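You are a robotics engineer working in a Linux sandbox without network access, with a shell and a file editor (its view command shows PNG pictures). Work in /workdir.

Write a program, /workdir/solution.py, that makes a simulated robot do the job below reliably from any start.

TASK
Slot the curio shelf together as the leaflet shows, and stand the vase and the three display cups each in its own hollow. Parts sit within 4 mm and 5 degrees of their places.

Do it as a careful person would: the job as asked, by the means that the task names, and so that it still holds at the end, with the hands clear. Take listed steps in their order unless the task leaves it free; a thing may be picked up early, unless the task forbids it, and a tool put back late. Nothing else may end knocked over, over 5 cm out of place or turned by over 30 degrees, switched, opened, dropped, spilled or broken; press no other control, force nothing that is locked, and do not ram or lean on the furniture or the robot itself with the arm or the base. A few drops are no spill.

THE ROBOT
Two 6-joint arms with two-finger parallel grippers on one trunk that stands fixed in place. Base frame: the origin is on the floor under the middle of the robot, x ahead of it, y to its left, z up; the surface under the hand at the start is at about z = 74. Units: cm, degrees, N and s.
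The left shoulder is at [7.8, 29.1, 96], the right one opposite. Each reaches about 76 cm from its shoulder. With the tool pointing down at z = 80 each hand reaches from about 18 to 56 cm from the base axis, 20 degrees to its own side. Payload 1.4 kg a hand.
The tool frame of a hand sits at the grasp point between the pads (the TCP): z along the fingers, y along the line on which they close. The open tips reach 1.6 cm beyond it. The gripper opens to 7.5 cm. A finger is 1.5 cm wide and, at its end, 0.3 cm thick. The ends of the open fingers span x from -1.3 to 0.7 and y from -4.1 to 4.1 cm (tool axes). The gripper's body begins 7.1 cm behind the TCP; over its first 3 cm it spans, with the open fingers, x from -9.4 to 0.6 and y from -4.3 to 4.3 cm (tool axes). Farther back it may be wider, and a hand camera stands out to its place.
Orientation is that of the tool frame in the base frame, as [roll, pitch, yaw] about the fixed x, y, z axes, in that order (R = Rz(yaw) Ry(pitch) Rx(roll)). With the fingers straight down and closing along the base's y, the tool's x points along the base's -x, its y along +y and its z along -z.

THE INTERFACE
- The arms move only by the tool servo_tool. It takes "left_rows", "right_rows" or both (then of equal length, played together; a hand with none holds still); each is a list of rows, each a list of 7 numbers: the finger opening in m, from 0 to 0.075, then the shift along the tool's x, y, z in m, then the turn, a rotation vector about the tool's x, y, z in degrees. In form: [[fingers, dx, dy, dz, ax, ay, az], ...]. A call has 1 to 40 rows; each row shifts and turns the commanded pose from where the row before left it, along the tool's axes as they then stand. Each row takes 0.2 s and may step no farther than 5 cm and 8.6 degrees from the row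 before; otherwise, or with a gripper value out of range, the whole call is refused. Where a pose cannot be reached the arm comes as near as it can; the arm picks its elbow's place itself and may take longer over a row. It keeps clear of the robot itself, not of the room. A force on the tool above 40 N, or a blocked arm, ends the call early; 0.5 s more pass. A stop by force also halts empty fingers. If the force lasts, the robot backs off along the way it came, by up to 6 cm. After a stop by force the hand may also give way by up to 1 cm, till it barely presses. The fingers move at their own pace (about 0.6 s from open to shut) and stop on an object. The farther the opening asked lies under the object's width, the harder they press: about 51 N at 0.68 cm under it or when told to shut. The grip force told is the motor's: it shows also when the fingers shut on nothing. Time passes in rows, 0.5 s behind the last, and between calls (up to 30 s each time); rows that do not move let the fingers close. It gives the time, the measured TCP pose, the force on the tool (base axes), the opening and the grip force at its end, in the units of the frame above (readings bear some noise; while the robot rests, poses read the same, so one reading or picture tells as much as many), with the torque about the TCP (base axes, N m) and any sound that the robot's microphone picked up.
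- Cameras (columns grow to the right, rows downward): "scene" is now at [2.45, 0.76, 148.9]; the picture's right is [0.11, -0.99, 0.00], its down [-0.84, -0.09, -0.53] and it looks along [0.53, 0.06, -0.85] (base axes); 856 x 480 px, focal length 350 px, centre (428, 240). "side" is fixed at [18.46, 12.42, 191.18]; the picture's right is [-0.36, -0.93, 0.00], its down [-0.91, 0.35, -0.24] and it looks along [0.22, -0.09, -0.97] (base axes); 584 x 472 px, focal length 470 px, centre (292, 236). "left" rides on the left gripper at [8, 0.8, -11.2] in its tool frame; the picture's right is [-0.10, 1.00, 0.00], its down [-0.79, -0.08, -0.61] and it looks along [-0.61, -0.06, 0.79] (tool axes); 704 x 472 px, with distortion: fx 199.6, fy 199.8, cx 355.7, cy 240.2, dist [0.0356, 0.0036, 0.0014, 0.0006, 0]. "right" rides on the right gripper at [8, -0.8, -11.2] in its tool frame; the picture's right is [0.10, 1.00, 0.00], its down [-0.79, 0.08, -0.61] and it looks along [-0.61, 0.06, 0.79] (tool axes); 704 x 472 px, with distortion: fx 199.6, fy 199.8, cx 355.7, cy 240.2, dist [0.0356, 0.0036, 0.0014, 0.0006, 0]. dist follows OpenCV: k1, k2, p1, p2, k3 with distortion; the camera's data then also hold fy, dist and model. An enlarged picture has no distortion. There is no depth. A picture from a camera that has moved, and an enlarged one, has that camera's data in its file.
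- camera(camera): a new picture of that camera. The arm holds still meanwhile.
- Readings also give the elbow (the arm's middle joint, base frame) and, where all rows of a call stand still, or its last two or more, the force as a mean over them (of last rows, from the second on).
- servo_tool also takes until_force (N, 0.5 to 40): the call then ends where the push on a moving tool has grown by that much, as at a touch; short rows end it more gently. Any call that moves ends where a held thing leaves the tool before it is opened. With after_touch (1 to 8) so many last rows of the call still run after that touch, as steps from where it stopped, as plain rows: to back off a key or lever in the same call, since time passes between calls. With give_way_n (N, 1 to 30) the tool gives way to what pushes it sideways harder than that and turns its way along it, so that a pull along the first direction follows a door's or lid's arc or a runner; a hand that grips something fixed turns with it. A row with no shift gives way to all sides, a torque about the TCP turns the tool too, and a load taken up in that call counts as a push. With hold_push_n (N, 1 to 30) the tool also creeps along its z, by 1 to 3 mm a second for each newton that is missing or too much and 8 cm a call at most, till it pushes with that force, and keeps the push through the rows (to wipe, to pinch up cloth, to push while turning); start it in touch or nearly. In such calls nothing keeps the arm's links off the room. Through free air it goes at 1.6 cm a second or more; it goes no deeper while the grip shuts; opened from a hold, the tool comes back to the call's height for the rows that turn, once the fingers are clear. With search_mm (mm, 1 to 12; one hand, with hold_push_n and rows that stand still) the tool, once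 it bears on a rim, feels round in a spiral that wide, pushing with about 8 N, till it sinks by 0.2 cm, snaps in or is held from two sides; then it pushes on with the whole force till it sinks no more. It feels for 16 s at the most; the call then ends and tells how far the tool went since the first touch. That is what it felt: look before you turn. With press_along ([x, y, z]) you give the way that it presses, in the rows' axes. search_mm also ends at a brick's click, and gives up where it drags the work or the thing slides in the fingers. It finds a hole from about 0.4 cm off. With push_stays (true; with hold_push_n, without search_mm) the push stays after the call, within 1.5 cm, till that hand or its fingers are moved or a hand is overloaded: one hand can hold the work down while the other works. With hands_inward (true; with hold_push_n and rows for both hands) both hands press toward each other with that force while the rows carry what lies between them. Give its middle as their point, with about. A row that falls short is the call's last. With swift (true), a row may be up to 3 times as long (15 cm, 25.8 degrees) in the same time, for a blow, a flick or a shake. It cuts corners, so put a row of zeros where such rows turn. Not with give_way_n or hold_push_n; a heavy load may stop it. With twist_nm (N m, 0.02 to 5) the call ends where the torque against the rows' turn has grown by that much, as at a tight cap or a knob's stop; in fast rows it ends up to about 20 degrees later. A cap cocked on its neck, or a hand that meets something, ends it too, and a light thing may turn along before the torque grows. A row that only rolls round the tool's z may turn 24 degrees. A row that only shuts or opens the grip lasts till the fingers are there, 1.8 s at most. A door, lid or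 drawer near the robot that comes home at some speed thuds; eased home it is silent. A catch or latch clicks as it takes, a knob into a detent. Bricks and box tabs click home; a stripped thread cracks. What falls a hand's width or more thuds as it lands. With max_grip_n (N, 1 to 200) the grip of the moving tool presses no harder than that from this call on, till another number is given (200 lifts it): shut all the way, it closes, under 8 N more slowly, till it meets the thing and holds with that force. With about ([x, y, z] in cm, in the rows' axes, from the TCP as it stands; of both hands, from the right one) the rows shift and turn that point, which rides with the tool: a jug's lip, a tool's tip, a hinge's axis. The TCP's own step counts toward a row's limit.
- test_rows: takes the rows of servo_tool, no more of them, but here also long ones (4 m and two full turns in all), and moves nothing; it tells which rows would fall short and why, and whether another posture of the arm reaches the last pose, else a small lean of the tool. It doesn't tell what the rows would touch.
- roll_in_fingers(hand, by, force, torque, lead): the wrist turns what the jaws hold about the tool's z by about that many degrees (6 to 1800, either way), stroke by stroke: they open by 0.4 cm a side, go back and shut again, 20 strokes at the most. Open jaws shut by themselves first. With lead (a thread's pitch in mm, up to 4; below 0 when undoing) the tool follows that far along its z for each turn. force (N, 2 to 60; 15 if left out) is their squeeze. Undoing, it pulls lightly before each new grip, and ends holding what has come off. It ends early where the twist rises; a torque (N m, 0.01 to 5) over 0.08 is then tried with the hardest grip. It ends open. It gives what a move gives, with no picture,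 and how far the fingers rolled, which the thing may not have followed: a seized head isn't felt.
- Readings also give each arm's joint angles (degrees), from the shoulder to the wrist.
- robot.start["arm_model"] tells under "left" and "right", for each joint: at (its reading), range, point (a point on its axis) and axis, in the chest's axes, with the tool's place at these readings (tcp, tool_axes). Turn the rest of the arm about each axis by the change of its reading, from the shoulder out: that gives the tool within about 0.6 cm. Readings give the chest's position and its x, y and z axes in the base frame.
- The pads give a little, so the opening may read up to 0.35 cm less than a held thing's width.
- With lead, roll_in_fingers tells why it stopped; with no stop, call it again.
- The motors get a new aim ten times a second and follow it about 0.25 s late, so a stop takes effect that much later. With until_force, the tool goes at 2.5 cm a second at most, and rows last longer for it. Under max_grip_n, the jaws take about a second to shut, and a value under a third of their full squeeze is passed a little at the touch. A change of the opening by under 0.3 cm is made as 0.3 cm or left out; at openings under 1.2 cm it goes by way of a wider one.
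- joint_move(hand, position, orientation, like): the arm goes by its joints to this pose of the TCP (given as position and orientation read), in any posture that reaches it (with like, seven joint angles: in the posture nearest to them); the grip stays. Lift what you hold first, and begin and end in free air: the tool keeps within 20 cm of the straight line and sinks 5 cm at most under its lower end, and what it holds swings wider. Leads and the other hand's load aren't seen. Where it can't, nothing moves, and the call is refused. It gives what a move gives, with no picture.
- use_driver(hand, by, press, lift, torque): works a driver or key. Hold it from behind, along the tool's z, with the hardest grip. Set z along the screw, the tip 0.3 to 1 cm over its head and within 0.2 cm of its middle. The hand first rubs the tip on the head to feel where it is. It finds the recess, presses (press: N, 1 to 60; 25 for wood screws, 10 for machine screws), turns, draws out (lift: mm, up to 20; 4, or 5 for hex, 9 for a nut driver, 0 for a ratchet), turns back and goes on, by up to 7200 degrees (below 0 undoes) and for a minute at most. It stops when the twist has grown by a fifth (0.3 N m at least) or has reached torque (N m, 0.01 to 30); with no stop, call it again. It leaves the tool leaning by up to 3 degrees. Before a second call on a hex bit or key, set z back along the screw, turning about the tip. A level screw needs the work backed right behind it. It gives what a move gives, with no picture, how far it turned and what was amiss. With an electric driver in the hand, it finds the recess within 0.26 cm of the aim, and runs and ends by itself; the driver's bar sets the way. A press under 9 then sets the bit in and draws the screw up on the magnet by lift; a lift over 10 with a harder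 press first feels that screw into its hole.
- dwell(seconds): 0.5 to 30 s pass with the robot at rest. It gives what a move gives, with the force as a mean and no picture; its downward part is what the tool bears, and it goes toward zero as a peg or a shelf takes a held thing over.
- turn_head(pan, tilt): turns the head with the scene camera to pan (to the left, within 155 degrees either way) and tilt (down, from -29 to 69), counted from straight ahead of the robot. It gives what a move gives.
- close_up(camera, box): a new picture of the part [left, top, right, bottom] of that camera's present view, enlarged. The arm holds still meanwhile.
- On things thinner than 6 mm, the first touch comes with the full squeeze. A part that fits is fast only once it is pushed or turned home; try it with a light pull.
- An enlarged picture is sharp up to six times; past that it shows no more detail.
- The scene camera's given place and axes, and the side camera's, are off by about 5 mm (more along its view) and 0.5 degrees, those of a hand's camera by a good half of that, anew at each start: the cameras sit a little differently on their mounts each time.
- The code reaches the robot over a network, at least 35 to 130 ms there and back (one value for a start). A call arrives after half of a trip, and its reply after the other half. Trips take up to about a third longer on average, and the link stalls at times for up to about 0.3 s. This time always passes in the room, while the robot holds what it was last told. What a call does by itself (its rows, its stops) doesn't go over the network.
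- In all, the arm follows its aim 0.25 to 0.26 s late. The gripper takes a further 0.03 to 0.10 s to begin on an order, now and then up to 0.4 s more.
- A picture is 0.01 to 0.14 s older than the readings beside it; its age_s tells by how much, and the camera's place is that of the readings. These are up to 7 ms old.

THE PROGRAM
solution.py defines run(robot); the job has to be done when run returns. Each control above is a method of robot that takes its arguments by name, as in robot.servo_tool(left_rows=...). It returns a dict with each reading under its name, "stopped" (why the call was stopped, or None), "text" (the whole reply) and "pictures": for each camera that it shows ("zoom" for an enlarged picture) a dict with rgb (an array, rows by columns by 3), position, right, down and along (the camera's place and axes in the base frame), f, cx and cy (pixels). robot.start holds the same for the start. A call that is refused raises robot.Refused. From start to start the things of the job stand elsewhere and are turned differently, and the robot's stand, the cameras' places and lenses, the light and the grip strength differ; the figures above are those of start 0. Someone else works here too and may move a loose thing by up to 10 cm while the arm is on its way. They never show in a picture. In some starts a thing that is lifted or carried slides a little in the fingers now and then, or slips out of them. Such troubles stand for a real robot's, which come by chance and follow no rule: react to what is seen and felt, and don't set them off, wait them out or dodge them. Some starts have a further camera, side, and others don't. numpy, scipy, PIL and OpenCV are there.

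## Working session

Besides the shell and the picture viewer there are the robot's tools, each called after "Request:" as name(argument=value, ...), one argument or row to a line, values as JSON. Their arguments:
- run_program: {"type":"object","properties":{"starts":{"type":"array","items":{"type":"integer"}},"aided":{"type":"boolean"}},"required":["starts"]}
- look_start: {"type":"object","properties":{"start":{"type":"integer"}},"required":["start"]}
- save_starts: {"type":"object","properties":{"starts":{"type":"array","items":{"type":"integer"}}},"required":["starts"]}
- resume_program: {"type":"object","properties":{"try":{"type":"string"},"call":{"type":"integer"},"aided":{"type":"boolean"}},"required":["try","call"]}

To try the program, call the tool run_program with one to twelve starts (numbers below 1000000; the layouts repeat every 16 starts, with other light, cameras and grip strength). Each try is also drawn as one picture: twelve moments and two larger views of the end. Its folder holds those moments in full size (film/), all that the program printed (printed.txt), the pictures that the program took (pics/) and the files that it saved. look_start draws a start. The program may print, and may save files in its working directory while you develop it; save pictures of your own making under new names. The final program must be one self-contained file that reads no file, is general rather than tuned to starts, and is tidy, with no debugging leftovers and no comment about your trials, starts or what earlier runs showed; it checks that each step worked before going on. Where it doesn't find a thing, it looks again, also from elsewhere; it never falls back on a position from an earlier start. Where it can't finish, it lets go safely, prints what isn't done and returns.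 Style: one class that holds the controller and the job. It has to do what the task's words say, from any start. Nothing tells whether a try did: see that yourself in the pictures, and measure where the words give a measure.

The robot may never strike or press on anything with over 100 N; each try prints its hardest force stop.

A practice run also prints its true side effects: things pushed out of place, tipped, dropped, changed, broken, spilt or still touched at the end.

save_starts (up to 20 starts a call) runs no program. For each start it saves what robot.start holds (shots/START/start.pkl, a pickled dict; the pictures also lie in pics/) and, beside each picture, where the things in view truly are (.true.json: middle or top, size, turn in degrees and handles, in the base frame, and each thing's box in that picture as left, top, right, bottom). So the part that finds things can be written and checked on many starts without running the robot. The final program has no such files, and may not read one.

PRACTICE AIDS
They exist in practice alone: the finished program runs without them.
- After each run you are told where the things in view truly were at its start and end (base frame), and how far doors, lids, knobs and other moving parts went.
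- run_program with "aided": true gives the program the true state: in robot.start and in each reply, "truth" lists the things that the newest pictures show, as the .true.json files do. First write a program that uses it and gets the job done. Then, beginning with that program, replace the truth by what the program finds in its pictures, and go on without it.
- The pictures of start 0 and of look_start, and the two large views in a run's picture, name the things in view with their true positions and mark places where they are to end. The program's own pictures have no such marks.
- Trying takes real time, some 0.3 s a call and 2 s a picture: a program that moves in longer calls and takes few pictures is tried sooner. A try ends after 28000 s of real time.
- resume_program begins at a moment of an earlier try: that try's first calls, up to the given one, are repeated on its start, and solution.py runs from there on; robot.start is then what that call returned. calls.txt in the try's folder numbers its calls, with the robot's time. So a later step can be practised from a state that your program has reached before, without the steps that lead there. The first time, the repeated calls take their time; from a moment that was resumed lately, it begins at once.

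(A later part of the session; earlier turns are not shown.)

```bash
cd /workdir; python ev2.py 035 2>&1 | grep -E "^== (130|131|134|136|138|133)" | cut -c1-5000
```

```text
== 130 8 S built 0 strays {}; 46(PL u5) S built 1 strays {}; 84(PR u4) S built 2 strays {}; 122(PR tall upR) S built 3 strays {}; 133(TL medium board) TOSS medium board [33.33 28.23 90.96] up -0.13; 141 TURNED OVER medium board scene up -1.00; 141 S built 3 strays {medium board: ([30.2, 19.0, 74.6], -1.0, [([30.5, 19.8, 74.6], 180)])}; 204(PL medium board) S built 4 strays {}; 214(TL blue cup) TOSS blue cup [31.93 31.04 83.88] up 0.43; 222 S built 4 strays {blue cup: ([31.5, 32.9, 75.5], 1.0, [([31.9, 33.8, 75.5], 0)])}; 259(PL blue cup) S built 5 strays {}; 297(PL vase) S built 6 strays {}; 339(PL u3) S built 7 strays {}; 354(TR long board) TOSS long board [33.51 10.45 95.05] up -0.13; 354 *long shelf board at [39.9 7.3 83.3] -68.0 was [38.4 10.5 83.5]; 354 *long shelf board at [43.3 4 74.6] -58.0 was [40.8 11.6 76.2]; 362 TURNED OVER long board scene up -1.00; 362 S built 7 strays {long board: ([42.9, 3.1, 74.6], -1.0, [([43.3, 4.0, 74.6], 180)])}; 420(PL long board) S built 8 strays {}; 433(TL yellow cup) TOSS yellow cup [35.98 17.75 83.42] up -0.48; 441 S built 8 strays {yellow cup: ([36.0, 11.5, 75.5], 1.0, [([36.5, 12.3, 75.5], 0)])}; 447(TL yellow cup) *display cup at [37.2 12.4 75.5] -111.0 was [36.5 12.3 75.5]; 474(PL yellow cup) S built 9 strays {}; 514(PR u2) S built 10 strays {}; 554(PR u1) S built 11 strays {}; 567(TR short board) TOSS short board [32.64 6.16 97.17] up -0.24; 567 !! call 568 [heard: thud] [-0.2, -10.3, 0.0, 73.1, 50.3, 90.2, 0.0] [29.0, 18.0, 0.0, 114.4, 7.7, 20.3, 100.2]; 575 S built 11 strays {short board: ([42.4, 14.0, 76.1], 0.98, [([42.9, 14.8, 76.0], 11)])}; 631(PR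 short board) S built 12 strays {}; 668(PL red cup) S built 13 strays {}
== 131 8 S built 0 strays {}; 14(TL u5) !u5 isnt where it was.; 21 S built 0 strays {}; 59(PL u5) S built 1 strays {}; 99(PR u4) S built 2 strays {}; 141(PR tall upR) S built 3 strays {}; 179(PL medium board) S built 4 strays {}; 190(TL blue cup) TOSS blue cup [39.07 27.1 87.34] up -0.01; 190 !! call 191 [heard: thud] [36.9, 35.7, 0.0, 117.0, 37.4, 154.2, -37.0] [-0.1, -10.5, 0.0, 73.7, 50.0, 90.0, -0.2]; 190 *display cup at [39.3 29.1 75.5] 3.0 was [38.8 28.3 76 ]; 198 S built 4 strays {blue cup: ([38.5, 28.9, 75.5], 1.0, [([39.3, 29.1, 75.5], 0)])}; 235(PL blue cup) S built 5 strays {}; 269(PL vase) S built 6 strays {}; 317(PR u2) S built 7 strays {}; 329(TR long board) TOSS long board [41.24 30.37 94.63] up 0.06; 329 *leaflet at [70.8 10.1 87.3] -93.0 was [69.7 10.2 87.3]; 337 S built 7 strays {long board: ([49.5, 30.0, 74.6], 1.0, [([50.3, 30.2, 74.6], 0)])}; 364(TR long board) PLACE right long board on None; 380 TURNED OVER long board scene up 0.00; 380 !long board is the other way up.; 387 TURNED OVER long board scene up 0.00; 387 S built 7 strays {}; 396(TL long board) PLACE left long board on None; 420 S built 7 strays {}; 459(PL long board) S built 8 strays {}; 470(TL yellow cup) TOSS yellow cup [33.72 15.64 83.57] up -0.39; 478 S built 8 strays {yellow cup: ([33.8, 9.7, 75.5], 1.0, [([34.6, 9.9, 75.5], 0)])}; 487(PR yellow cup) !! call 488 [heard: thud, stopped in row 7 (right hand): the held thing left the tool; the commanded pose is now the measured one] [-0.1, -11.0, 0.0, 75.0, 50.3, 89.8, 0.7] [49.1, 20.3, 0.0, 93.5, 21.5, 72.5, -18.9]; 487 !right arm stopped: stopped in row 7 (right hand): the held thing left the tool; the commanded pose is now the measured one.; 495 S built 8 strays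 {yellow cup: ([32.7, 10.7, 75.5], 1.0, [([33.5, 10.9, 75.5], 0)])}; 528(PR yellow cup) S built 9 strays {}; 568(PL u3) S built 10 strays {}; 597(PR u1) press 6 in; 613 S built 11 strays {}; 626(TL short board) TOSS short board [33.64 10.42 97.14] up -0.29; 626 !! call 627 [heard: thud] [70.7, 7.1, 0.0, 126.1, 44.7, 161.2, -93.1] [-0.7, -9.8, 0.0, 73.8, 51.3, 89.0, -0.4]; 634 S built 11 strays {short board: ([24.7, 20.2, 74.6], 1.0, [([25.5, 20.4, 74.6], 0)])}; 689(PL short board) S built 12 strays {}; 702(TL red cup) TOSS red cup [31.34 29.25 86.46] up -0.35; 702 !! call 703 [heard: thud] [42.3, 38.8, 0.0, 128.6, 47.4, 152.4, -30.9] [-0.4, -10.4, 0.0, 74.4, 48.4, 90.2, 0.8]; 702 *display cup at [31.9 28.6 76 ] -108.0 was [29.9 30 76 ]; 702 *display cup at [32 29.6 76 ] -161.0 was [31.9 28.6 76 ]; 702 *display cup at [32.7 29.3 76 ] -171.0 was [32 29.6 76 ]; 710 S built 12 strays {red cup: ([32.1, 29.3, 75.6], 0.68, [([32.7, 29.3, 76.0], 49)])}; 718(TL red cup) *display cup at [32.6 31.3 75.5] -156.0 was [32 29.6 76 ]; 718 !left hand has no hold of the red cup.; 726 S built 12 strays {red cup: ([31.9, 31.2, 75.5], 1.0, [([32.6, 31.3, 75.5], 0)])}; 764(PR red cup) S built 13 strays {}
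== 133 8 S built 0 strays {}; 50(PL u5) S built 1 strays {}; 88(PR u4) S built 2 strays {}; 128(PR tall upR) S built 3 strays {}; 130(TL medium board) *medium shelf board at [29.9 29.9 74.6] 106.0 was [37 27 74.6]; 132 !medium board isnt where it was.; 139 S built 3 strays {}; 196(PR medium board) S built 4 strays {}; 209(TL blue cup) TOSS blue cup [37.8 31.65 86.55] up -0.23; 209 !! call 210 [heard: thud] [29.9, 44.1, 0.0, 109.6, 61.4, 151.9, -54.2] [-0.1, -10.8, 0.0, 73.7, 49.6, 90.0, -0.4]; 217 S built 4 strays {blue cup: ([39.2, 37.3, 75.5], 1.0, [([39.1, 37.3, 75.5], 0)])}; 250(PL blue cup) S built 5 strays {}; 284(PL vase) S built 6 strays {}; 322(PL u3) S built 7 strays {}; 333(TL long board) TOSS long board [38.56 12.72 94.64] up 0.07; 341 S built 7 strays {long board: ([38.8, -0.3, 74.6], 1.0, [([39.0, -0.4, 74.6], 0)])}; 396(PR long board) S built 8 strays {}; 407(TL yellow cup) TOSS yellow cup [38.88 33.95 86.48] up -0.41; 407 !! call 408 [heard: thud] [25.9, 30.2, 0.0, 131.3, 21.5, 154.0, -90.1] [-0.3, -10.7, 0.0, 73.4, 49.8, 89.3, -0.3]; 415 S built 8 strays {yellow cup: ([41.5, 38.7, 75.5], 1.0, [([41.4, 38.7, 75.5], 0)])}; 448(PL yellow cup) S built 9 strays {}; 490(PR u2) S built 10 strays {}; 530(PR u1) S built 11 strays {}; 543(TL short board) TOSS short board [36.46 15.15 92.59] up -0.16; 543 !! call 544 [heard: thud] [58.2, 13.8, 0.0, 121.7, 48.6, 156.4, -93.8] [-0.4, -10.7, 0.0, 76.2, 49.5, 89.8, -0.4]; 543 *short shelf board at [14.5 14.9 5.2] 117.0 was [13.1 15.2 36.8]; 543 !! call 545 [heard: thud] [58.2, 13.8, 0.0, 121.7, 48.6, 156.4, -93.8] [-0.4, -10.7, 0.0, 76.2, 49.5, 89.8, -0.4]; 551 S built 11 strays {short board: ([56.2, 14.2, 78.3], -0.96, [])} off {short board: [41.9, -0.5, 73.1]}; 551 !short board is out of reach.; 555 S built 11 strays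 {short board: ([56.2, 14.2, 78.3], -0.96, [])} off {short board: [41.9, -0.5, 73.1]}; 555 !short board is out of reach.; 559 S built 11 strays {short board: ([56.3, 14.2, 78.3], -0.96, [])} off {short board: [41.9, -0.5, 73.1]}; 559 !short board is out of reach.; 563 S built 11 strays {short board: ([56.3, 14.2, 78.3], -0.96, [])} off {short board: [41.9, -0.5, 73.1]}; 563 !short board is out of reach.; 567 S built 11 strays {short board: ([56.3, 14.2, 78.3], -0.96, [])} off {short board: [41.9, -0.5, 73.1]}; 567 !short board is out of reach.; 571 S built 11 strays {short board: ([56.3, 14.2, 78.3], -0.96, [])} off {short board: [41.9, -0.5, 73.1]}; 571 !short board is out of reach.; 575 S built 11 strays {short board: ([56.3, 14.2, 78.3], -0.96, [])} off {short board: [41.9, -0.5, 73.1]}; 575 Not in place: short board, red cup
== 134 8 S built 0 strays {}; 51(PL u5) S built 1 strays {}; 95(PR u4) S built 2 strays {}; 139(PR tall upR) S built 3 strays {}; 150(TL medium board) TOSS medium board [32.64 16.26 95.79] up -0.11; 150 !! call 151 [heard: thud] [44.7, -45.7, 0.0, 155.4, 4.4, 128.1, 30.1] [0.2, -10.9, 0.0, 74.1, 49.8, 90.4, -0.4]; 158 S built 3 strays {medium board: ([36.5, -4.4, 75.5], 0.99, [([36.6, -4.6, 75.3], 9)])}; 212(PR medium board) S built 4 strays {}; 222(TL blue cup) TOSS blue cup [36.66 27.13 83.12] up 0.00; 230 S built 4 strays {blue cup: ([38.0, 32.4, 75.5], 1.0, [([37.9, 32.2, 75.5], 0)])}; 263(PL blue cup) S built 5 strays {}; 265(TL vase) *bud vase at [66.5 28.2 78.8] 88.0 was [72.2 31.1 78.8]; 267 !vase isnt where it was.; 274 S built 5 strays {}; 307(PL vase) S built 6 strays {}; 346(PL u3) S built 7 strays {}; 357(TL long board) TOSS long board [39.42 29.85 104.14] up 0.20; 357 !! call 358 [heard: thud] [-23.6, -22.6, 0.0, 122.0, 44.4, 51.1,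 92.0] [-0.5, -9.8, 0.0, 74.0, 49.1, 89.2, -0.3]; 365 S built 7 strays {long board: ([31.9, 16.3, 74.6], 1.0, [([31.7, 15.9, 75.2], 13)])}; 425(PR long board) S built 8 strays {}; 436(TL yellow cup) TOSS yellow cup [34.93 14.17 87.1 ] up -0.47; 436 !! call 437 [heard: thud] [-4.9, 33.4, 0.0, 131.0, 19.1, 21.9, 82.7] [0.1, -10.2, 0.0, 72.4, 50.0, 90.3, -0.5]; 444 S built 8 strays {yellow cup: ([34.7, 8.7, 75.5], 1.0, [([34.8, 8.5, 75.5], 0)])}; 479(PL yellow cup) S built 9 strays {}; 527(PR u2) S built 10 strays {}; 575(PR u1) S built 11 strays {}; 588(TR short board) TOSS short board [34.13 2.9 87.19] up -0.13; 588 *short shelf board at [42.3 13 75.9] 41.0 was [42.5 13.4 76.5]; 596 TURNED OVER short board scene up 0.97; 596 S built 11 strays {short board: ([42.4, 13.1, 75.8], 0.97, [([42.3, 13.0, 75.9], 9)])}; 654(PR short board) S built 12 strays {}; 689(PL red cup) S built 13 strays {}
== 136 8 S built 0 strays {}; 48(PL u4) S built 1 strays {}; 92(PL u5) S built 2 strays {}; 132(PR tall upR) S built 3 strays {}; 142(TL medium board) TOSS medium board [36.87 -5.6 94.15] up 0.07; 142 !! call 143 [heard: thud] [25.6, 32.3, 0.0, 97.9, 28.4, 15.1, 74.3] [-0.4, -10.9, 0.0, 73.7, 50.0, 89.9, -0.4]; 150 S built 3 strays {medium board: ([31.1, -1.3, 76.7], 0.0, [([31.1, -1.0, 76.9], 90)])}; 192(PR medium board) S built 4 strays {}; 203(TL blue cup) TOSS blue cup [31.65 34.86 82.63] up 0.09; 211 S built 4 strays {blue cup: ([31.3, 37.5, 75.5], 1.0, [([31.5, 37.9, 75.5], 0)])}; 248(PL blue cup) S built 5 strays {}; 281(PL vase) S built 6 strays {}; 295(TL u2) *uat [45.5 -14.7 79 ] -76.0 was [45.6 -15.3 79 ]; 296 *slotted block at [39.8 -14.7 75 ] -73.0 was [41 -16.5 75 ]; 327(PL u2) S built 7 strays {}; 337(TL long board) TOSS long board [38.33 23.74 95.55] up 0.00; 337 *bud vase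 at [58.5 3.3 79.3] -123.0 was [54 7.5 81.1]; 345 S missing [vase] built 6 strays {long board: ([51.2, 10.8, 80.5], 0.0, [([50.6, 11.4, 80.8], 90)])}; 345 !vase is nowhere to be seen.; 365 S missing [vase] built 6 strays {long board: ([51.1, 10.8, 80.5], -0.0, [([50.6, 11.4, 80.8], 90)])}; 365 !vase is nowhere to be seen.; 385 S missing [vase] built 6 strays {long board: ([51.1, 10.8, 80.6], -0.0, [([50.6, 11.4, 80.8], 90)])}; 385 !vase is nowhere to be seen.; 405 S missing [vase] built 6 strays {long board: ([51.1, 10.8, 80.6], -0.0, [([50.6, 11.4, 80.8], 90)])}; 405 !vase is nowhere to be seen.; 425 S missing [vase] built 6 strays {long board: ([51.1, 10.8, 80.6], -0.0, [([50.6, 11.4, 80.8], 90)])}; 425 !vase is nowhere to be seen.; 445 S missing [vase] built 6 strays {long board: ([51.1, 10.8, 80.6], -0.0, [([50.6, 11.4, 80.8], 90)])}; 445 !vase is nowhere to be seen.; 465 S missing [vase] built 6 strays {long board: ([51.1, 10.8, 80.6], -0.0, [([50.6, 11.4, 80.8], 90)])}; 521(PR long board) S missing [vase] built 7 strays {}; 521 !vase is nowhere to be seen.; 541 S missing [vase] built 7 strays {}; 552(TL yellow cup) TOSS yellow cup [42.95 30.81 83.46] up -0.26; 560 S missing [vase] built 7 strays {yellow cup: ([44.8, 36.0, 75.5], 1.0, [([44.8, 36.4, 75.5], 0)])}; 566(TL yellow cup) *display cup at [45.5 36.1 75.5] 56.0 was [44.8 36.4 75.5]; 597(PL yellow cup) S built 8 strays {vase: ([58.3, 2.8, 79.3], -0.21, [([58.8, 3.0, 79.0], 89)])}; 608(TR vase) PLACE right vase on None; 612 !vase or its place isnt where it should be.; 618 S built 8 strays {}; 618 PLACE right vase on None; 621 !vase or its place isnt where it should be.; 627 S built 8 strays {}; 627 PLACE right vase on None; 630 !vase or its place isnt where it should be.; 636 S built 8 strays {}; 636 PLACE right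 vase on None; 640 !vase or its place isnt where it should be.; 646 S built 8 strays {}; 646 PLACE right vase on None; 649 !vase or its place isnt where it should be.; 655 S built 8 strays {}; 655 PLACE right vase on None; 658 !vase or its place isnt where it should be.; 664 S built 8 strays {}; 664 PLACE right vase on None; 667 *drip pan at [47.4 -36.4 75.1] 1.0 was [46.5 -36.5 75.1]; 673 *uat [35.9 -17 79.1] -72.0 was [36.3 -17.7 79 ]; 673 *uat [37.6 -21.8 79 ] -71.0 was [37 -21.8 79 ]; 679 *slotted block at [40.5 -14.5 75 ] -70.0 was [39.8 -14.7 75 ]; 679 !! call 680 [stopped in row 1 (right hand): the force on the tool passed its limit at 40 N (the readings are from after the stop); the commanded pose is now the measured one] [-0.6, -10.0, 0.0, 71.8, 50.9, 90.3, -0.8] [28.2, 45.6,; 679 *uat [36.8 -15.5 79 ] -70.0 was [35.9 -17 79.1]; 679 *uat [38.9 -21.1 79 ] -69.0 was [37.6 -21.8 79 ]; 679 *slotted block at [41.3 -13.8 75 ] -69.0 was [40.5 -14.5 75 ]; 684 *uat [37 -13.8 79.5] -69.0 was [36.8 -15.5 79 ]; 689 S built 8 strays {u3: ([36.8, -14.0, 79.9], 0.56, [([37.0, -13.8, 79.5], 26)])}; 707(PL u3) !u3 or its place isnt where it should be.; 713 S built 8 strays {} off {u3: [-0.3, -0.2, 1.3]}; 716(PL u3) !u3 or its place isnt where it should be.; 722 S built 8 strays {} off {u3: [0.8, 0.0, 1.0]}; 731(PL u3) !u3 or its place isnt where it should be.; 740 S built 8 strays {}; 743(PL u3) !u3 or its place isnt where it should be.; 749 S built 8 strays {}; 754(TR u3) !u3 isnt where it was.; 763 S built 8 strays {}; 772(PL u3) !u3 or its place isnt where it should be.; 781 S built 8 strays {}; 790(PL u3) !u3 or its place isnt where it should be.; 799 S built 8 strays {}; 808(PL u3) !u3 or its place isnt where it should be.; 817 S built 8 strays {}; 822(TR u3) !u3 isnt where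 it was.; 831 S built 8 strays {}; 831 PLACE left u3 on None; 834 Not in place: vase, short upright, short upright, short board, red cup
== 138 8 S built 0 strays {}; 46(PL u5) S built 1 strays {}; 84(PR u4) S built 2 strays {}; 126(PR tall upR) S built 3 strays {}; 164(PL medium board) S built 4 strays {}; 174(TL blue cup) TOSS blue cup [32.17 28.64 81.04] up 0.01; 182 S built 4 strays {blue cup: ([33.7, 33.4, 75.5], 1.0, [([34.1, 33.5, 75.5], 0)])}; 215(PL blue cup) S built 5 strays {}; 248(PL vase) S built 6 strays {}; 291(PR u1) S built 7 strays {}; 301(TR long board) TOSS long board [36.18 7.25 102.78] up -0.18; 301 !! call 302 [heard: thud] [0.0, -9.1, 0.0, 73.1, 49.9, 90.0, -0.1] [74.2, 25.1, 0.0, 84.7, 44.4, 156.4, -95.8]; 309 S missing [long board] built 7 strays {}; 309 !long board is nowhere to be seen.; 329 S missing [long board] built 7 strays {}; 329 !long board is nowhere to be seen.; 349 S missing [long board] built 7 strays {}; 349 !long board is nowhere to be seen.; 369 S missing [long board] built 7 strays {}; 369 !long board is nowhere to be seen.; 389 S missing [long board] built 7 strays {}; 389 !long board is nowhere to be seen.; 409 S missing [long board] built 7 strays {}; 409 *long shelf board at [25.9 9.1 80.4] 178.0 was [25.3 9.1 80.6]; 409 !long board is nowhere to be seen.; 429 S missing [long board] built 7 strays {}; 429 Not in place: long board, yellow cup, short upright, short upright, short board, red cup
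```

```bash
cd /workdir; wc -l src/*.py; sed -n 1,420p src/e_world.py
```

```text
   201 src/a_geometry.py
   397 src/b_shapes.py
   145 src/c_vision.py
   553 src/e_world.py
   203 src/f_arms.py
   233 src/g_plan.py
   414 src/h_job.py
  2146 total
# ---------------------------------------------------------------------------- the job

# How far a thing may be from where the model has it, as covariances of its twist.
RESTING = spread((0.1, 0.1, 0), (0, 0, 0.3))
NUDGED = spread((0.5, 0.5, 0), (0, 0, 3))
SHIFTED = spread((1, 1, 0), (0, 0, 4))
STILL = spread((0.05, 0.05, 0), (0, 0, 0.1))
LYING = spread((0.25, 0.25, 0), (0, 0, 0.8))
SEATED = spread((0.05, 0.05, 0.03), 0.4)
UNSEATED = spread(0.4, 3)
TIPPED = spread(0.5, (8, 8, 4))
ASKEW = spread((0.8, 0.8, 0.15), (5, 5, 0))
HELD = spread((0.2, 0.15, 0.2), (0.7, 1.5, 0.7))
PINCHED = spread((0.02, 0.05, 0.02), (0.4, 1.5, 0.4))
SLIPPERY = spread((0.2, 0, 0.2), 0)
SWUNG = spread((0.02, 0.25, 0.02), (1, 5, 1))
SLID = spread((0.6, 0.1, 0.6), (0.5, 6, 0.5))
HEAD_PLAY = spread(0.15, 0.12)
HAND_PLAY = spread(0.2, 0.4)
# What lies between the readings and the true hand: the joints' offsets, their sag under
# load, the arm's place on the chest, and a twist that holds near the present pose only.
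BIAS_DOUBT = block_diag(np.diag(np.square([0.7, 1.2, 1.5, 2.5, 2, 2, 0, 0.01, 0.015, 0.04, 0.04, 0,
                                           0.6, 0.6, 0.6])), HAND_PLAY)

# The share of a part's edges that a picture has to show for the part to count as found.
FOUND = 0.5
# One board can pass for another, so those that are clearly seen claim their places first.
SEARCH_ORDER = ([("leaflet", FOUND), ("plinth", FOUND)] + list(product(BOARDS, [0.7]))
                + list(product(BOARDS + ["rack"] + VESSELS + UPRIGHTS, [FOUND])))
WORK_AREA = np.array(list(product((17, 88), (-48, 62), (TABLE,))), float)
TABLE_GRID = np.stack(np.meshgrid(np.arange(12, 96.0), np.arange(-50, 70.0), TABLE,
                                  indexing="ij"), -1)[:, :, 0]
# The joint angles from which a hand's camera looks over the table.
VANTAGES = np.array([(10, 10, 68, 82, 90, -35), (45, -20, 100, 82, 90, 0),
                     (10, -20, 100, 82, 90, 35.0)])

MOST_TRIES = 7
HAND_OVER_COST = 2.0
LEAST_MEETING_COST = 1.5
# A part that costs more than this to bring is first put down near the handy spot.
DETOUR_COST = 12.0
HANDY = np.array([38, 0])
# Where a hand passes as it works: so far up, so far back along its fingers, and by how much
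# the arm may fall short of that.
TAKING_LOW = [(0, 0, 0.8), (0, 2.5, 0.8), (0, 5.5, 1.5), (2, 0, 1.5), (4, 0, 2.5)]
TAKING = TAKING_LOW + [(0, 7.5, 2.5)]
LEAVING = [(0.4, 0, 0), (0.4, 2.5, 0.5), (0.4, 5, 1.5)]
SETTING_DOWN = LEAVING + [(1, 0, 0), (3, 0, 1.2), (5, 0, 2.5)]
SLOTTING = LEAVING + [(2, 0, 0), (4, 0, 1), (6, 0, 2.5)]
# A part is aimed a little toward the robot, since one that lands on a rim skids away from it.
FIRST_LEAD = np.array([-0.1, 0])


class CurioShelfJob:
    """Keeps a model of the table in step with the cameras and builds the shelf in it.

    The model is a tree of named frames: the parts, the hands and the cameras, each with its
    `local` pose in its `parent`. `built` holds the part of each finished step, `strays` the last
    known pose of each part that got away, and `at_work` the arms that aren't parked, the latest
    first. What doesn't go as planned raises a RuntimeError, from which `work` recovers."""

    def __init__(self, robot):
        self.robot = robot
        self.reading = robot.start
        self.rng = np.random.default_rng(0)
        self.chest = frame(np.transpose(self.reading["chest axes"]), self.reading["chest position"])
        self.local, self.parent = {}, {}
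        self.lenses = {side: make_view(f"{side} camera", robot.start["pictures"][side])
                       for side in SIDES}
        self.arms = {side: self.new_arm(side) for side in SIDES}
        for side in SIDES:
            self.update_hand(side)
            self.put(f"{side} camera", CAMERA_MOUNTS[side], side)
        self.at_work = list(SIDES)
        self.room = [block((-100, -200, 0), (200, 200, TABLE))]
        self.bare = None
        self.scene_doubt = spread((0.5, 0.5, 1), 0.5)
        self.built = {}
        self.strays = {}
        self.misses, self.lead = 0, FIRST_LEAD

    # ------------------------------------------------------------------ the model

    def put(self, name, local, parent=None):
        self.local[name], self.parent[name] = local, parent

    def chain(self, name):
        return [name] + self.chain(self.parent[name]) if name else []

    def pose(self, name):
        return self.pose(self.parent[name]) @ self.local[name] if name else SAME

    def pivot(self, name):
        """The frame in which a frame's twists are told: its origin with its parent's axes."""
        return self.pose(self.parent[name]) @ shift(*self.local[name][:3, 3])

    def attach(self, name, parent):
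        self.put(name, inv(self.pose(parent)) @ self.pose(name), parent)

    def forget(self, name):
        for other in self.family(name):
            del self.local[other], self.parent[other]

    def parts(self):
        return [name for name in self.local if name in SHAPES]

    def family(self, name):
        """The part and all that stands in it or on it."""
        return [other for other in self.parts() if name in self.chain(other)]

    def cargo(self, side):
        """Points of what a hand holds, in its frame."""
        return np.vstack([NO_POINTS] + [carry(self.local[name], SHAPES[name].cloud)
                                        for name in self.family(side)])

    def solids(self, without=()):
        return [s for name in self.parts() if name not in without
                for s in placed(self.pose(name), SHAPES[name].solids)]

    def arm_solids(self, side, with_camera=True):
        hand = hand_solids(self.reading[f"{side}_width"]) + CAMERA_SOLIDS * with_camera
        links = self.links(side)
        return (placed(self.pose(side), hand) + placed(links[1], LINK_SOLIDS)
                + placed(links[3], WRIST_SOLIDS)
                + placed(links[2] @ turn(Y, -ELBOW_BEND), LINK_SOLIDS))

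    def obstacles(self, side, without):
        """All that can stand in an arm's way but the other arm; the table comes first."""
        return self.room + placed(self.stand(side), BODY_SPACE) + self.solids(without)

    def blinds(self, camera, without=()):
        """All that can stand in this camera's way."""
        return self.solids(without) + placed(self.chest, CHEST_SOLIDS) + [
            s for side in SIDES for s in self.arm_solids(side, self.parent[camera] != side)]

    # ------------------------------------------------------------------ fitting to pictures

    def visible_edges(self, view, names):
        """For each part, well spaced points and directions of the edges that the view shows."""
        camera, found = self.pose(view.camera), {}
        for name in names:
            relative = inv(camera) @ self.pose(name)
            points, directions = outline(SHAPES[name], inv(relative)[:3, 3], view.f)
            seen = carry(relative, points)
            spots = pixels(view, seen)
            within = ((spots > 4) & (spots < view.size - 5)).all(1)
            framed = np.flatnonzero(within & (seen[:, 2] > 2))
            kept = framed[np.unique((spots[framed] // 5) @ [1, 4096], return_index=True)[1]]
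            found[name] = points[kept], directions[kept]
        world = [carry(self.pose(name), found[name][0]) for name in names]
        behind = hidden(camera[:3, 3], np.vstack([NO_POINTS, *world]), self.blinds(view.camera))
        masks = np.split(~behind, np.cumsum([len(points) for points in world]))
        return {name: (found[name][0][m], found[name][1][m])
                for name, m in zip(names, masks) if m.sum() > 2}

    def moves(self, name, part, view):
        """1 if moving the frame `name` moves the part in the view, -1 if it moves the camera."""
        return (name in self.chain(part)) - (name in self.chain(view.camera))

    def subjects(self, view, names):
        """The parts that these frames move in the view; the leaflet is no landmark."""
        return [part for part in self.parts() if any(self.moves(name, part, view) for name in names)
                and (part != "leaflet" or part in names)]

    def match_edges(self, views, names, reach):
        """Where the pictures have edges near those of the parts that these frames move."""
        matches = []
        for view in views:
            edges = self.visible_edges(view, self.subjects(view, names))
            for part, (points, directions) in edges.items():
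                relative = inv(self.pose(view.camera)) @ self.pose(part)
                spots, normals = image_normals(view, relative, points, directions)
                offsets, weights = edge_candidates(view, spots, normals, reach)
                matches.append((view, part, points, norm(directions, axis=1), normals,
                                dot(spots, normals)[:, None] + offsets, weights))
        return matches

    def fit(self, views, priors, reaches=(6, 3, 2)):
        """Moves the frames in `priors`, as far as their covariances allow, till the model's
        edges lie on the pictured ones. Gives each part's count of met and of expected edge
        points, and each frame's remaining covariance."""
        names, start = list(priors), dict(self.local)
        slots = {name: slice(6 * k, 6 * k + 6) for k, name in enumerate(names)}
        firmness = block_diag(*[inv(priors[name]) for name in names])
        for reach in reaches:
            matches = self.match_edges(views, names, reach)
            for scale in np.maximum(reach * np.array([0.6, 0.45, 0.35]), 0.8):
                drift = np.concatenate([offset(start[n], self.local[n]) for n in names])
                normal, pull, hits = firmness.copy(), -firmness @ drift, {}
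                for view, part, points, shares, normals, places, weights in matches:
                    camera, world = self.pose(view.camera), carry(self.pose(part), points)
                    seen = carry(inv(camera), world)
                    misses = places - dot(pixels(view, seen), normals)[:, None]
                    met = ((weights > 0.15) & (np.abs(misses) < 1.3)).any(1)
                    hits[part] = hits.get(part, 0) + np.array([shares[met].sum(), shares.sum()])
                    weights = weights / (1 + (misses / scale) ** 2) ** 2 / (2 * scale) ** 2
                    miss = np.take_along_axis(misses, weights.argmax(1)[:, None], 1)[:, 0]
                    slope = rotate(camera, view.f / seen[:, 2:] * np.c_[
                        normals, -dot(normals, seen[:, :2]) / seen[:, 2]])
                    columns, rows = [], []
                    for name in filter(lambda n: self.moves(n, part, view), names):
                        back = inv(self.pivot(name))
                        push = self.moves(name, part, view) * rotate(back, slope)
                        rows += [push, np.cross(carry(back, world), push)]
                        columns += range(slots[name].start, slots[name].stop)
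                    rows = np.hstack(rows)
                    weighted = rows.T * shares * weights.max(1)
                    normal[np.ix_(columns, columns)] += weighted @ rows
                    pull[columns] += weighted @ miss
                for name, step in zip(names, np.linalg.solve(normal, pull).reshape(-1, 6)):
                    self.local[name] = nudged(self.local[name], step)
        covariance = inv(normal)
        return SimpleNamespace(hits=hits, covariance={
            name: covariance[slot, slot] for name, slot in slots.items()})

    @staticmethod
    def agreement(result, names=None):
        """The share of the expected edge points that a fit has met."""
        met, expected = sum((h for n, h in result.hits.items() if names is None or n in names),
                            np.zeros(2))
        return met / (expected + 10)

    def best_fit(self, views, priors, name, starts):
        """Fits from each of these local poses of one frame and keeps the outcome that meets
        the most of what the frame moves."""
        before, outcomes = dict(self.local), []
        judged = self.subjects(views[0], [name])
        for start in starts:
            self.local = {**before, name: start}
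            result = self.fit(views, priors)
            outcomes.append((self.agreement(result, judged), self.local, result))
        _, self.local, result = max(outcomes, key=lambda outcome: outcome[0])
        return result

    def guesses(self, view, name, covariance, count=2):
        """Local poses of a frame, within the covariance, at which the view's edges fit well."""
        edges = self.visible_edges(view, self.subjects(view, [name]))
        if not edges:
            return []
        relative = {p: inv(self.pivot(name)) @ self.pose(p) for p in edges}
        points = np.vstack([carry(relative[p], e[0]) for p, e in edges.items()])
        directions = np.vstack([rotate(relative[p], e[1]) for p, e in edges.items()])
        some = self.rng.permutation(len(points))[:200]
        motions = edge_search(view, inv(self.pose(view.camera)) @ self.pivot(name),
                              points[some], directions[some], covariance, self.rng)[:count]
        motions = inv(motions) if name in self.chain(view.camera) else motions
        return list(nudged(self.local[name], untwist(motions)))

    def refit(self, views, priors, name, result, doubt, lead):
        """Searches for a part within this doubt, and moves it if that beats a fit by `lead`."""
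        before = self.local
        starts = [start for view in views for start in self.guesses(view, name, doubt)]
        found = self.best_fit(views, priors, name, starts) if starts else result
        if self.agreement(found, [name]) > self.agreement(result, [name]) + lead:
            return found
        self.local = before
        return result

    # ------------------------------------------------------------------ finding things

    def zoom(self, camera, box):
        reply = self.robot.close_up(camera=camera, box=[float(v) for v in box])
        return reply["pictures"]["zoom"]

    def picture(self, camera, points, most):
        """A new view from a camera, enlarged up to `most` times around these points."""
        lens = self.lenses[camera]
        spots = np.clip(self.spots(lens, points), 0, lens.size)
        low, high = spots.min(0), spots.max(0)
        span = lens.size * np.clip(1.25 * ((high - low) / lens.size).max(), 1 / most, 1)
        corner = np.clip((low + high - span) / 2, 0, lens.size - span)
        return make_view(lens.camera, self.zoom(camera, [*corner, *(corner + span)]))

    def panorama(self):
        """The work area, put together from four enlarged pictures of the head's camera."""
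        whole = self.lenses["scene"]
        corners = pixels(whole, carry(inv(self.pose("scene")), WORK_AREA))
        low, high = np.maximum(corners.min(0), 0), np.minimum(corners.max(0), whole.size)
        gain = (1.96 * whole.size / (high - low)).min()
        span = whole.size / gain
        rgb = np.zeros((*(gain * (high - low)).astype(int)[::-1], 3), np.uint8)
        focal, centre = gain * whole.f, gain * (whole.centre + 0.5 - low)
        for corner in product(*zip(low, np.maximum(high - span, 0))):
            tile = self.zoom("scene", [*corner, *(corner + span)])
            ratio = focal / tile["f"]
            origin = centre - 0.5 - ratio * (np.array([tile["cx"], tile["cy"]]) - 0.5)
            cv2.warpAffine(tile["rgb"], np.c_[ratio * np.eye(2), origin], rgb.shape[1::-1], rgb,
                           cv2.INTER_LINEAR, cv2.BORDER_TRANSPARENT)
        return make_view("scene", {"rgb": rgb, "f": focal, "cx": centre[0], "cy": centre[1]})

    def spots(self, view, points):
        """The pixels at which a view shows these points."""
        return pixels(view, carry(inv(self.pose(view.camera)), points))

    def table_tints(self, view):
        """The view's tints, measured against those of the bare table."""
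        tint, ground = tints(view.rgb), TABLE_GRID[18:50, 35:90].reshape(-1, 3)
        spots = self.spots(view, ground)
        bare = ((spots > 0) & (spots < view.size)).all(1) & ~hidden(
            self.pose(view.camera)[:3, 3], ground, self.blinds(view.camera))
        samples = lookup(tint, spots[bare] if bare.any() else spots)
        return tint - np.median(samples[samples[:, 2] >= np.median(samples[:, 2])], 0)

    def map_table(self, view, tint):
        """Finds the wall at the table's left edge, and the spots where the top is bare."""
        across = np.arange(30, 70, 0.25)
        strip = np.stack(np.broadcast_arrays(np.arange(30, 80.0)[:, None], across, TABLE), -1)
        lightness = np.median(lookup(tint, self.spots(view, strip))[..., 2], axis=0)
        wall = across[np.argmax(lightness[:-4] - lightness[4:]) + 2] + 0.5
        self.room[1:] = [block((-100, wall, 0), (200, wall + 50, 200))]
        bare = likeness(lookup(tint, self.spots(view, TABLE_GRID)), "table") > 0.15
        self.bare = np.uint8(bare & (TABLE_GRID[..., 1] < wall))

    def covered(self, view, without):
        """The view's pixels that known things or the robot fill."""
        camera = self.pose(view.camera)
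        grid = np.stack(np.meshgrid(*[np.arange(3, n, 6) for n in view.size]), -1)
        far = 200 * np.dstack([(grid - view.centre) / view.f, np.ones(grid.shape[:2])])
        mask = hidden(camera[:3, 3], carry(camera, far.reshape(-1, 3)),
                      self.blinds(view.camera, without))
        return cv2.resize(np.uint8(mask.reshape(grid.shape[:2])), view.size) > 0

    def colour_candidates(self, name, view, tint):
        """The resting poses on the table at which the view best has the part's colour."""
        shape, own = SHAPES[name], self.family(name)
        covered = self.covered(view, own)
        like = likeness(tint, shape.colour) + 0.5 * (name == "rack") * likeness(tint, "red wood")
        like[covered] = 0
        like[[0, -1]] = like[:, [0, -1]] = 0
        nearby = cv2.dilate(like, np.ones((21, 21)))
        like[covered] = 0.25
        found, apart, others = [], max(2.5, 0.6 * shape.half[1]), self.solids(own) + self.room[1:]
        for rest, yaws in rests(name):
            ground = TABLE_GRID.reshape(-1, 3)
            ground = ground[lookup(nearby, self.spots(view, ground + rest[:3, 3])) > 0.3]
            ground = ground[clearance(ground + rest[:3, 3], others, 3) > 2]
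            poses = np.concatenate([shift(*ground.T) @ (turn(Z, yaw) @ rest) for yaw in yaws])
            scores = np.concatenate([
                lookup(like, self.spots(view, carry(some, shape.inside))).mean(1)
                - 0.7 * lookup(like, self.spots(view, carry(some, shape.outside))).mean(1)
                for some in np.split(poses, len(yaws))])
            for _ in range(5 if name in BOARDS else 3):
                if len(scores) and scores.max() > 0.12:
                    found.append((scores.max(), poses[scores.argmax()]))
                    scores[norm(poses[:, :3, 3] - found[-1][1][:3, 3], axis=1) < apart] = 0
        return [pose for score, pose in found if score > 0.5 * max(s for s, _ in found)]

    def grounded(self, name, poses):
        """These poses of a part, raised or lowered till it touches the table, rack or plinth."""
        points = carry(poses, SHAPES[name].cloud)
        raised = clearance(points * [1, 1, 0] + (TABLE + 1) * Z, self.solids(GRIPS), 1) < 0
        return shift(z=(TABLE + 2.2 * raised - points[..., 2]).max(-1)) @ poses

    def tumbled_candidates(self, name, view, tint, last):
        """Poses near the last one, however turned, at which a part fills a patch of its colour."""
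        shape, scale = SHAPES[name], np.repeat([3, 0.8], 3)
        gain = np.minimum(3 * likeness(tint, shape.colour), 1) - 0.5
        gain[self.covered(view, [name, "rack", "plinth"])] = 0
        points = self.rng.uniform(-shape.half, shape.half, (80, 3))
        points = points[clearance(points, shape.solids) < 0]
        ray = unit((last - self.pose(view.camera))[:3, 3])

        def score(trials, _):
            poses = self.grounded(name, twist(trials * scale))
            area = np.abs(ray @ poses[..., :3, :3]) @ (1 / shape.half)
            return area * lookup(gain, self.spots(view, carry(poses, points))).mean(-1)

        trials = self.rng.normal(np.r_[last[:3, 3], 0, 0, 0], np.repeat([7, 2], 3), (20000, 6))
        return list(self.grounded(name, twist(evolve(trials / scale, score, self.rng) * scale)))

    def search(self, view, name, poses, covariance):
        """Fits a loose part from around these poses, either way round; gives the agreement.
        The plinth is found first, and so it also places the head's camera."""
        starts, priors = [], {name: NUDGED}
        if name == "plinth" and view.camera == "scene":
            priors["scene"] = self.scene_doubt
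        for pose, turned in product(poses, [SAME, HALF_TURN] if name in ONE_WAY else [SAME]):
            self.put(name, pose @ turned)
            starts += self.guesses(view, name, covariance)
        if not starts:
            return 0
        return self.agreement(self.best_fit([view], priors, name, starts), self.family(name))

    def find(self, name, view, tint, least):
        """Looks for a part on the table and adds it to the model if it agrees that well."""
        poses = self.colour_candidates(name, view, tint)
        if self.search(view, name, poses, SHIFTED) < least and poses:
            self.forget(name)

    def find_rack(self, view, tint):
        """Finds the rack with its uprights, of which the tall one may be in any seat."""
        def fill(tall_seat):
            for k, name in enumerate(UPRIGHTS, 1 + tall_seat):
                self.put(name, rack_seats(name)[k % len(UPRIGHTS)], "rack")
            return self.agreement(self.fit([view], {"rack": RESTING}, (3,)))

        poses = self.colour_candidates("rack", view, tint)
        if poses:
            self.put("rack", poses[0])
            fill(0)
            self.search(view, "rack", [p @ turn(Z, a) for p in poses for a in (0, 90)], SHIFTED)
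            if fill(max(range(len(UPRIGHTS)), key=fill)) < FOUND:
                self.forget("rack")

    def open_steps(self):
        return [step for step in range(len(STEPS)) if step not in self.built]

    def ready_steps(self):
        """The open steps whose parts have something to rest on."""
        return [step for step in self.open_steps() if set(STEPS[step][3]) <= set(self.built)]

    def seats_for(self, name):
        """The empty seats in which a part could be: the step if it is one, base and pose."""
        seats = [(step, "plinth", seat(step)) for step in self.ready_steps()
                 if name in parts_for(step) and "plinth" in self.local]
        if name in UPRIGHTS and "rack" in self.local:
            standing = [self.local[other][:2, 3] for other in self.family("rack")
                        if other not in ("rack", name)]
            seats += [(None, "rack", pose) for pose in rack_seats(name)
                      if all(norm(pose[:2, 3] - other) > 2 for other in standing)]
```

```bash
cd /workdir; sed -n 420,560p src/e_world.py
```

```text
                      if all(norm(pose[:2, 3] - other) > 2 for other in standing)]
        return seats

    def find_stray(self, name, view, tint):
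        """Looks for a lost part in the seats, on the table, and wherever it may have fallen."""
        outcomes = []

        def keep(step, bonus):
            share = self.agreement(self.fit([view], {name: self.prior(name)}))
            outcomes.append((share + bonus, step, self.local[name], self.parent[name]))

        last = self.strays.pop(name)
        seats = self.seats_for(name)
        for step, base, pose in seats:
            self.put(name, pose, base)
            keep(step, 0.05)
        poses = self.colour_candidates(name, view, tint)
        if self.search(view, name, poses, SHIFTED):
            keep(None, 0.05)
        self.strays[name], starts = last, []
        seated = [self.pose(base) @ pose for _, base, pose in seats]
        for pose in [last] + seated + self.tumbled_candidates(name, view, tint, last):
            self.put(name, pose)
            starts += self.guesses(view, name, levered(TIPPED, (pose[2, 3] - TABLE - 1) * Z))
        self.best_fit([view], {name: UNSEATED}, name, starts or [last])
        if all(norm(offset(pose, self.pose(name))[:3]) > 0.45 for pose in seated):
            keep(None, -0.05)
        share, step, local, parent = max(outcomes, key=lambda outcome: outcome[0])
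        self.put(name, local, parent)
        if share < FOUND + 0.05:
            self.forget(name)
        elif step is not None:
            self.built[step] = name
            del self.strays[name]

    def find_missing(self, view, tint):
        """Adds to the model whatever it lacks and the view shows."""
        for name, least in SEARCH_ORDER:
            if name in self.local:
                continue
            if name in self.strays:
                self.find_stray(name, view, tint)
            elif name == "rack":
                self.find_rack(view, tint)
            elif name not in UPRIGHTS:
                self.find(name, view, tint, least)

    def loose(self):
        """The parts that lie or stand by themselves."""
        return [name for name in self.parts() if self.parent[name] is None]

    def belied(self, result, *names):
        """Whether the pictures should show enough of these parts, and don't."""
        met, expected = sum((h for n, h in result.hits.items() if n in names), np.zeros(2))
        return expected > 20 and met < 0.4 * expected

    def lose(self, name):
        """Drops a part and all on it from the model, keeping in mind where each was last."""
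        self.strays.update({n: self.pose(n) for n in self.family(name) if n in GRIPS})
        self.forget(name)
        self.built = {step: part for step, part in self.built.items() if part in self.local}

    def follow_moved(self, view, tint):
        """Finds anew the things on the table that were moved, and drops what has gone."""
        def check():
            priors = {name: self.prior(name) for name in self.parts()}
            return self.fit([view], {"scene": HEAD_PLAY, **priors})

        result = check()
        for name in self.loose():
            before, share = dict(self.local), self.agreement(result, self.family(name))
            if share < 0.65 and name not in self.strays:
                turns = range(0, 360, 90) if name == "rack" else [0]
                poses = [pose @ turn(Z, angle) for pose in self.colour_candidates(name, view, tint)
                         for angle in turns] + [self.local[name]]
                if self.search(view, name, poses, SHIFTED) < max(share + 0.15, FOUND):
                    self.local = before
        result = check()
        bearing = [self.built[k] for step in self.built for k in STEPS[step][3]]
        for name in self.parts():
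            if name in GRIPS and name not in bearing and self.parent[name] not in SIDES:
                built = name in self.built.values()
                if self.unseated(view, tint, name) if built else self.belied(result, name):
                    self.lose(name)

    def unseated(self, view, tint, name):
        """Whether a view shows a built part clearly off its seat, or gone."""
        before = dict(self.local)
        result = seated = self.fit([view], {name: SEATED})
        if self.agreement(seated) < 0.45:
            result = self.refit([view], {name: ASKEW / 9}, name, seated, ASKEW, 0)
        after, self.local = self.local, before
        if norm(offset(before[name], after[name])[:2]) > 0.55:
            gain = self.agreement(result) - self.agreement(seated)
            return gain > 0.15 or self.belied(result, name)
        samples = lookup(tint, self.spots(view, carry(self.pose(name), SHAPES[name].inside)))
        coloured = name in VESSELS and likeness(samples, SHAPES[name].colour).mean() > 0.25
        return self.belied(result, name) and not coloured

    def turn_over(self, view, name):
        """Turns a board over in the model if a view shows its hollow where the model has none,
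        or none where the model has it; tells whether it did."""
        pose, (x, radius) = self.local[name], SHAPES[name].hollow
        rise = unit(carry(inv(self.pose(name)), self.pose(view.camera)[:3, 3]))[0, 2]
        self.local[name] = pose if rise > 0 else pose @ FLIP
        met = [weight.max() > 0.15
               for _, part, points, *_, weights in self.match_edges([view], [name], 2)
               for point, weight in zip(points, weights)
               if part == name and np.isclose(norm(point[:2] - [x, 0]), radius)]
        clear = abs(rise) > 0.25 and len(met) >= 15
        wrong = clear and (np.mean(met) < 0.3 if rise > 0 else np.mean(met) > 0.6)
        self.local[name] = pose @ FLIP if wrong else pose
        return wrong

    def survey(self, view):
        """Brings the model in line with a view from the head, and places that camera better."""
        tint = self.table_tints(view)
        self.map_table(view, tint)
        known = set(self.parts())
        if known:
            self.follow_moved(view, tint)
        for _ in range(2):
            self.find_missing(view, tint)
            lying = [name for name in self.loose() if name not in self.strays]
            priors = {"scene": self.scene_doubt, **dict.fromkeys(lying, NUDGED)}
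            result = self.fit([view], priors, (4, 2, 2))
            for name in [name for name in lying if name not in known]:
                if name in ONE_WAY or self.agreement(result, self.family(name)) < 0.7:
                    self.search(view, name, [self.local[name]], SHIFTED)
        for name in self.loose():
            if name in BOARDS:
                self.turn_over(view, name)
        self.scene_doubt = result.covariance["scene"]
        self.map_table(view, tint)
```

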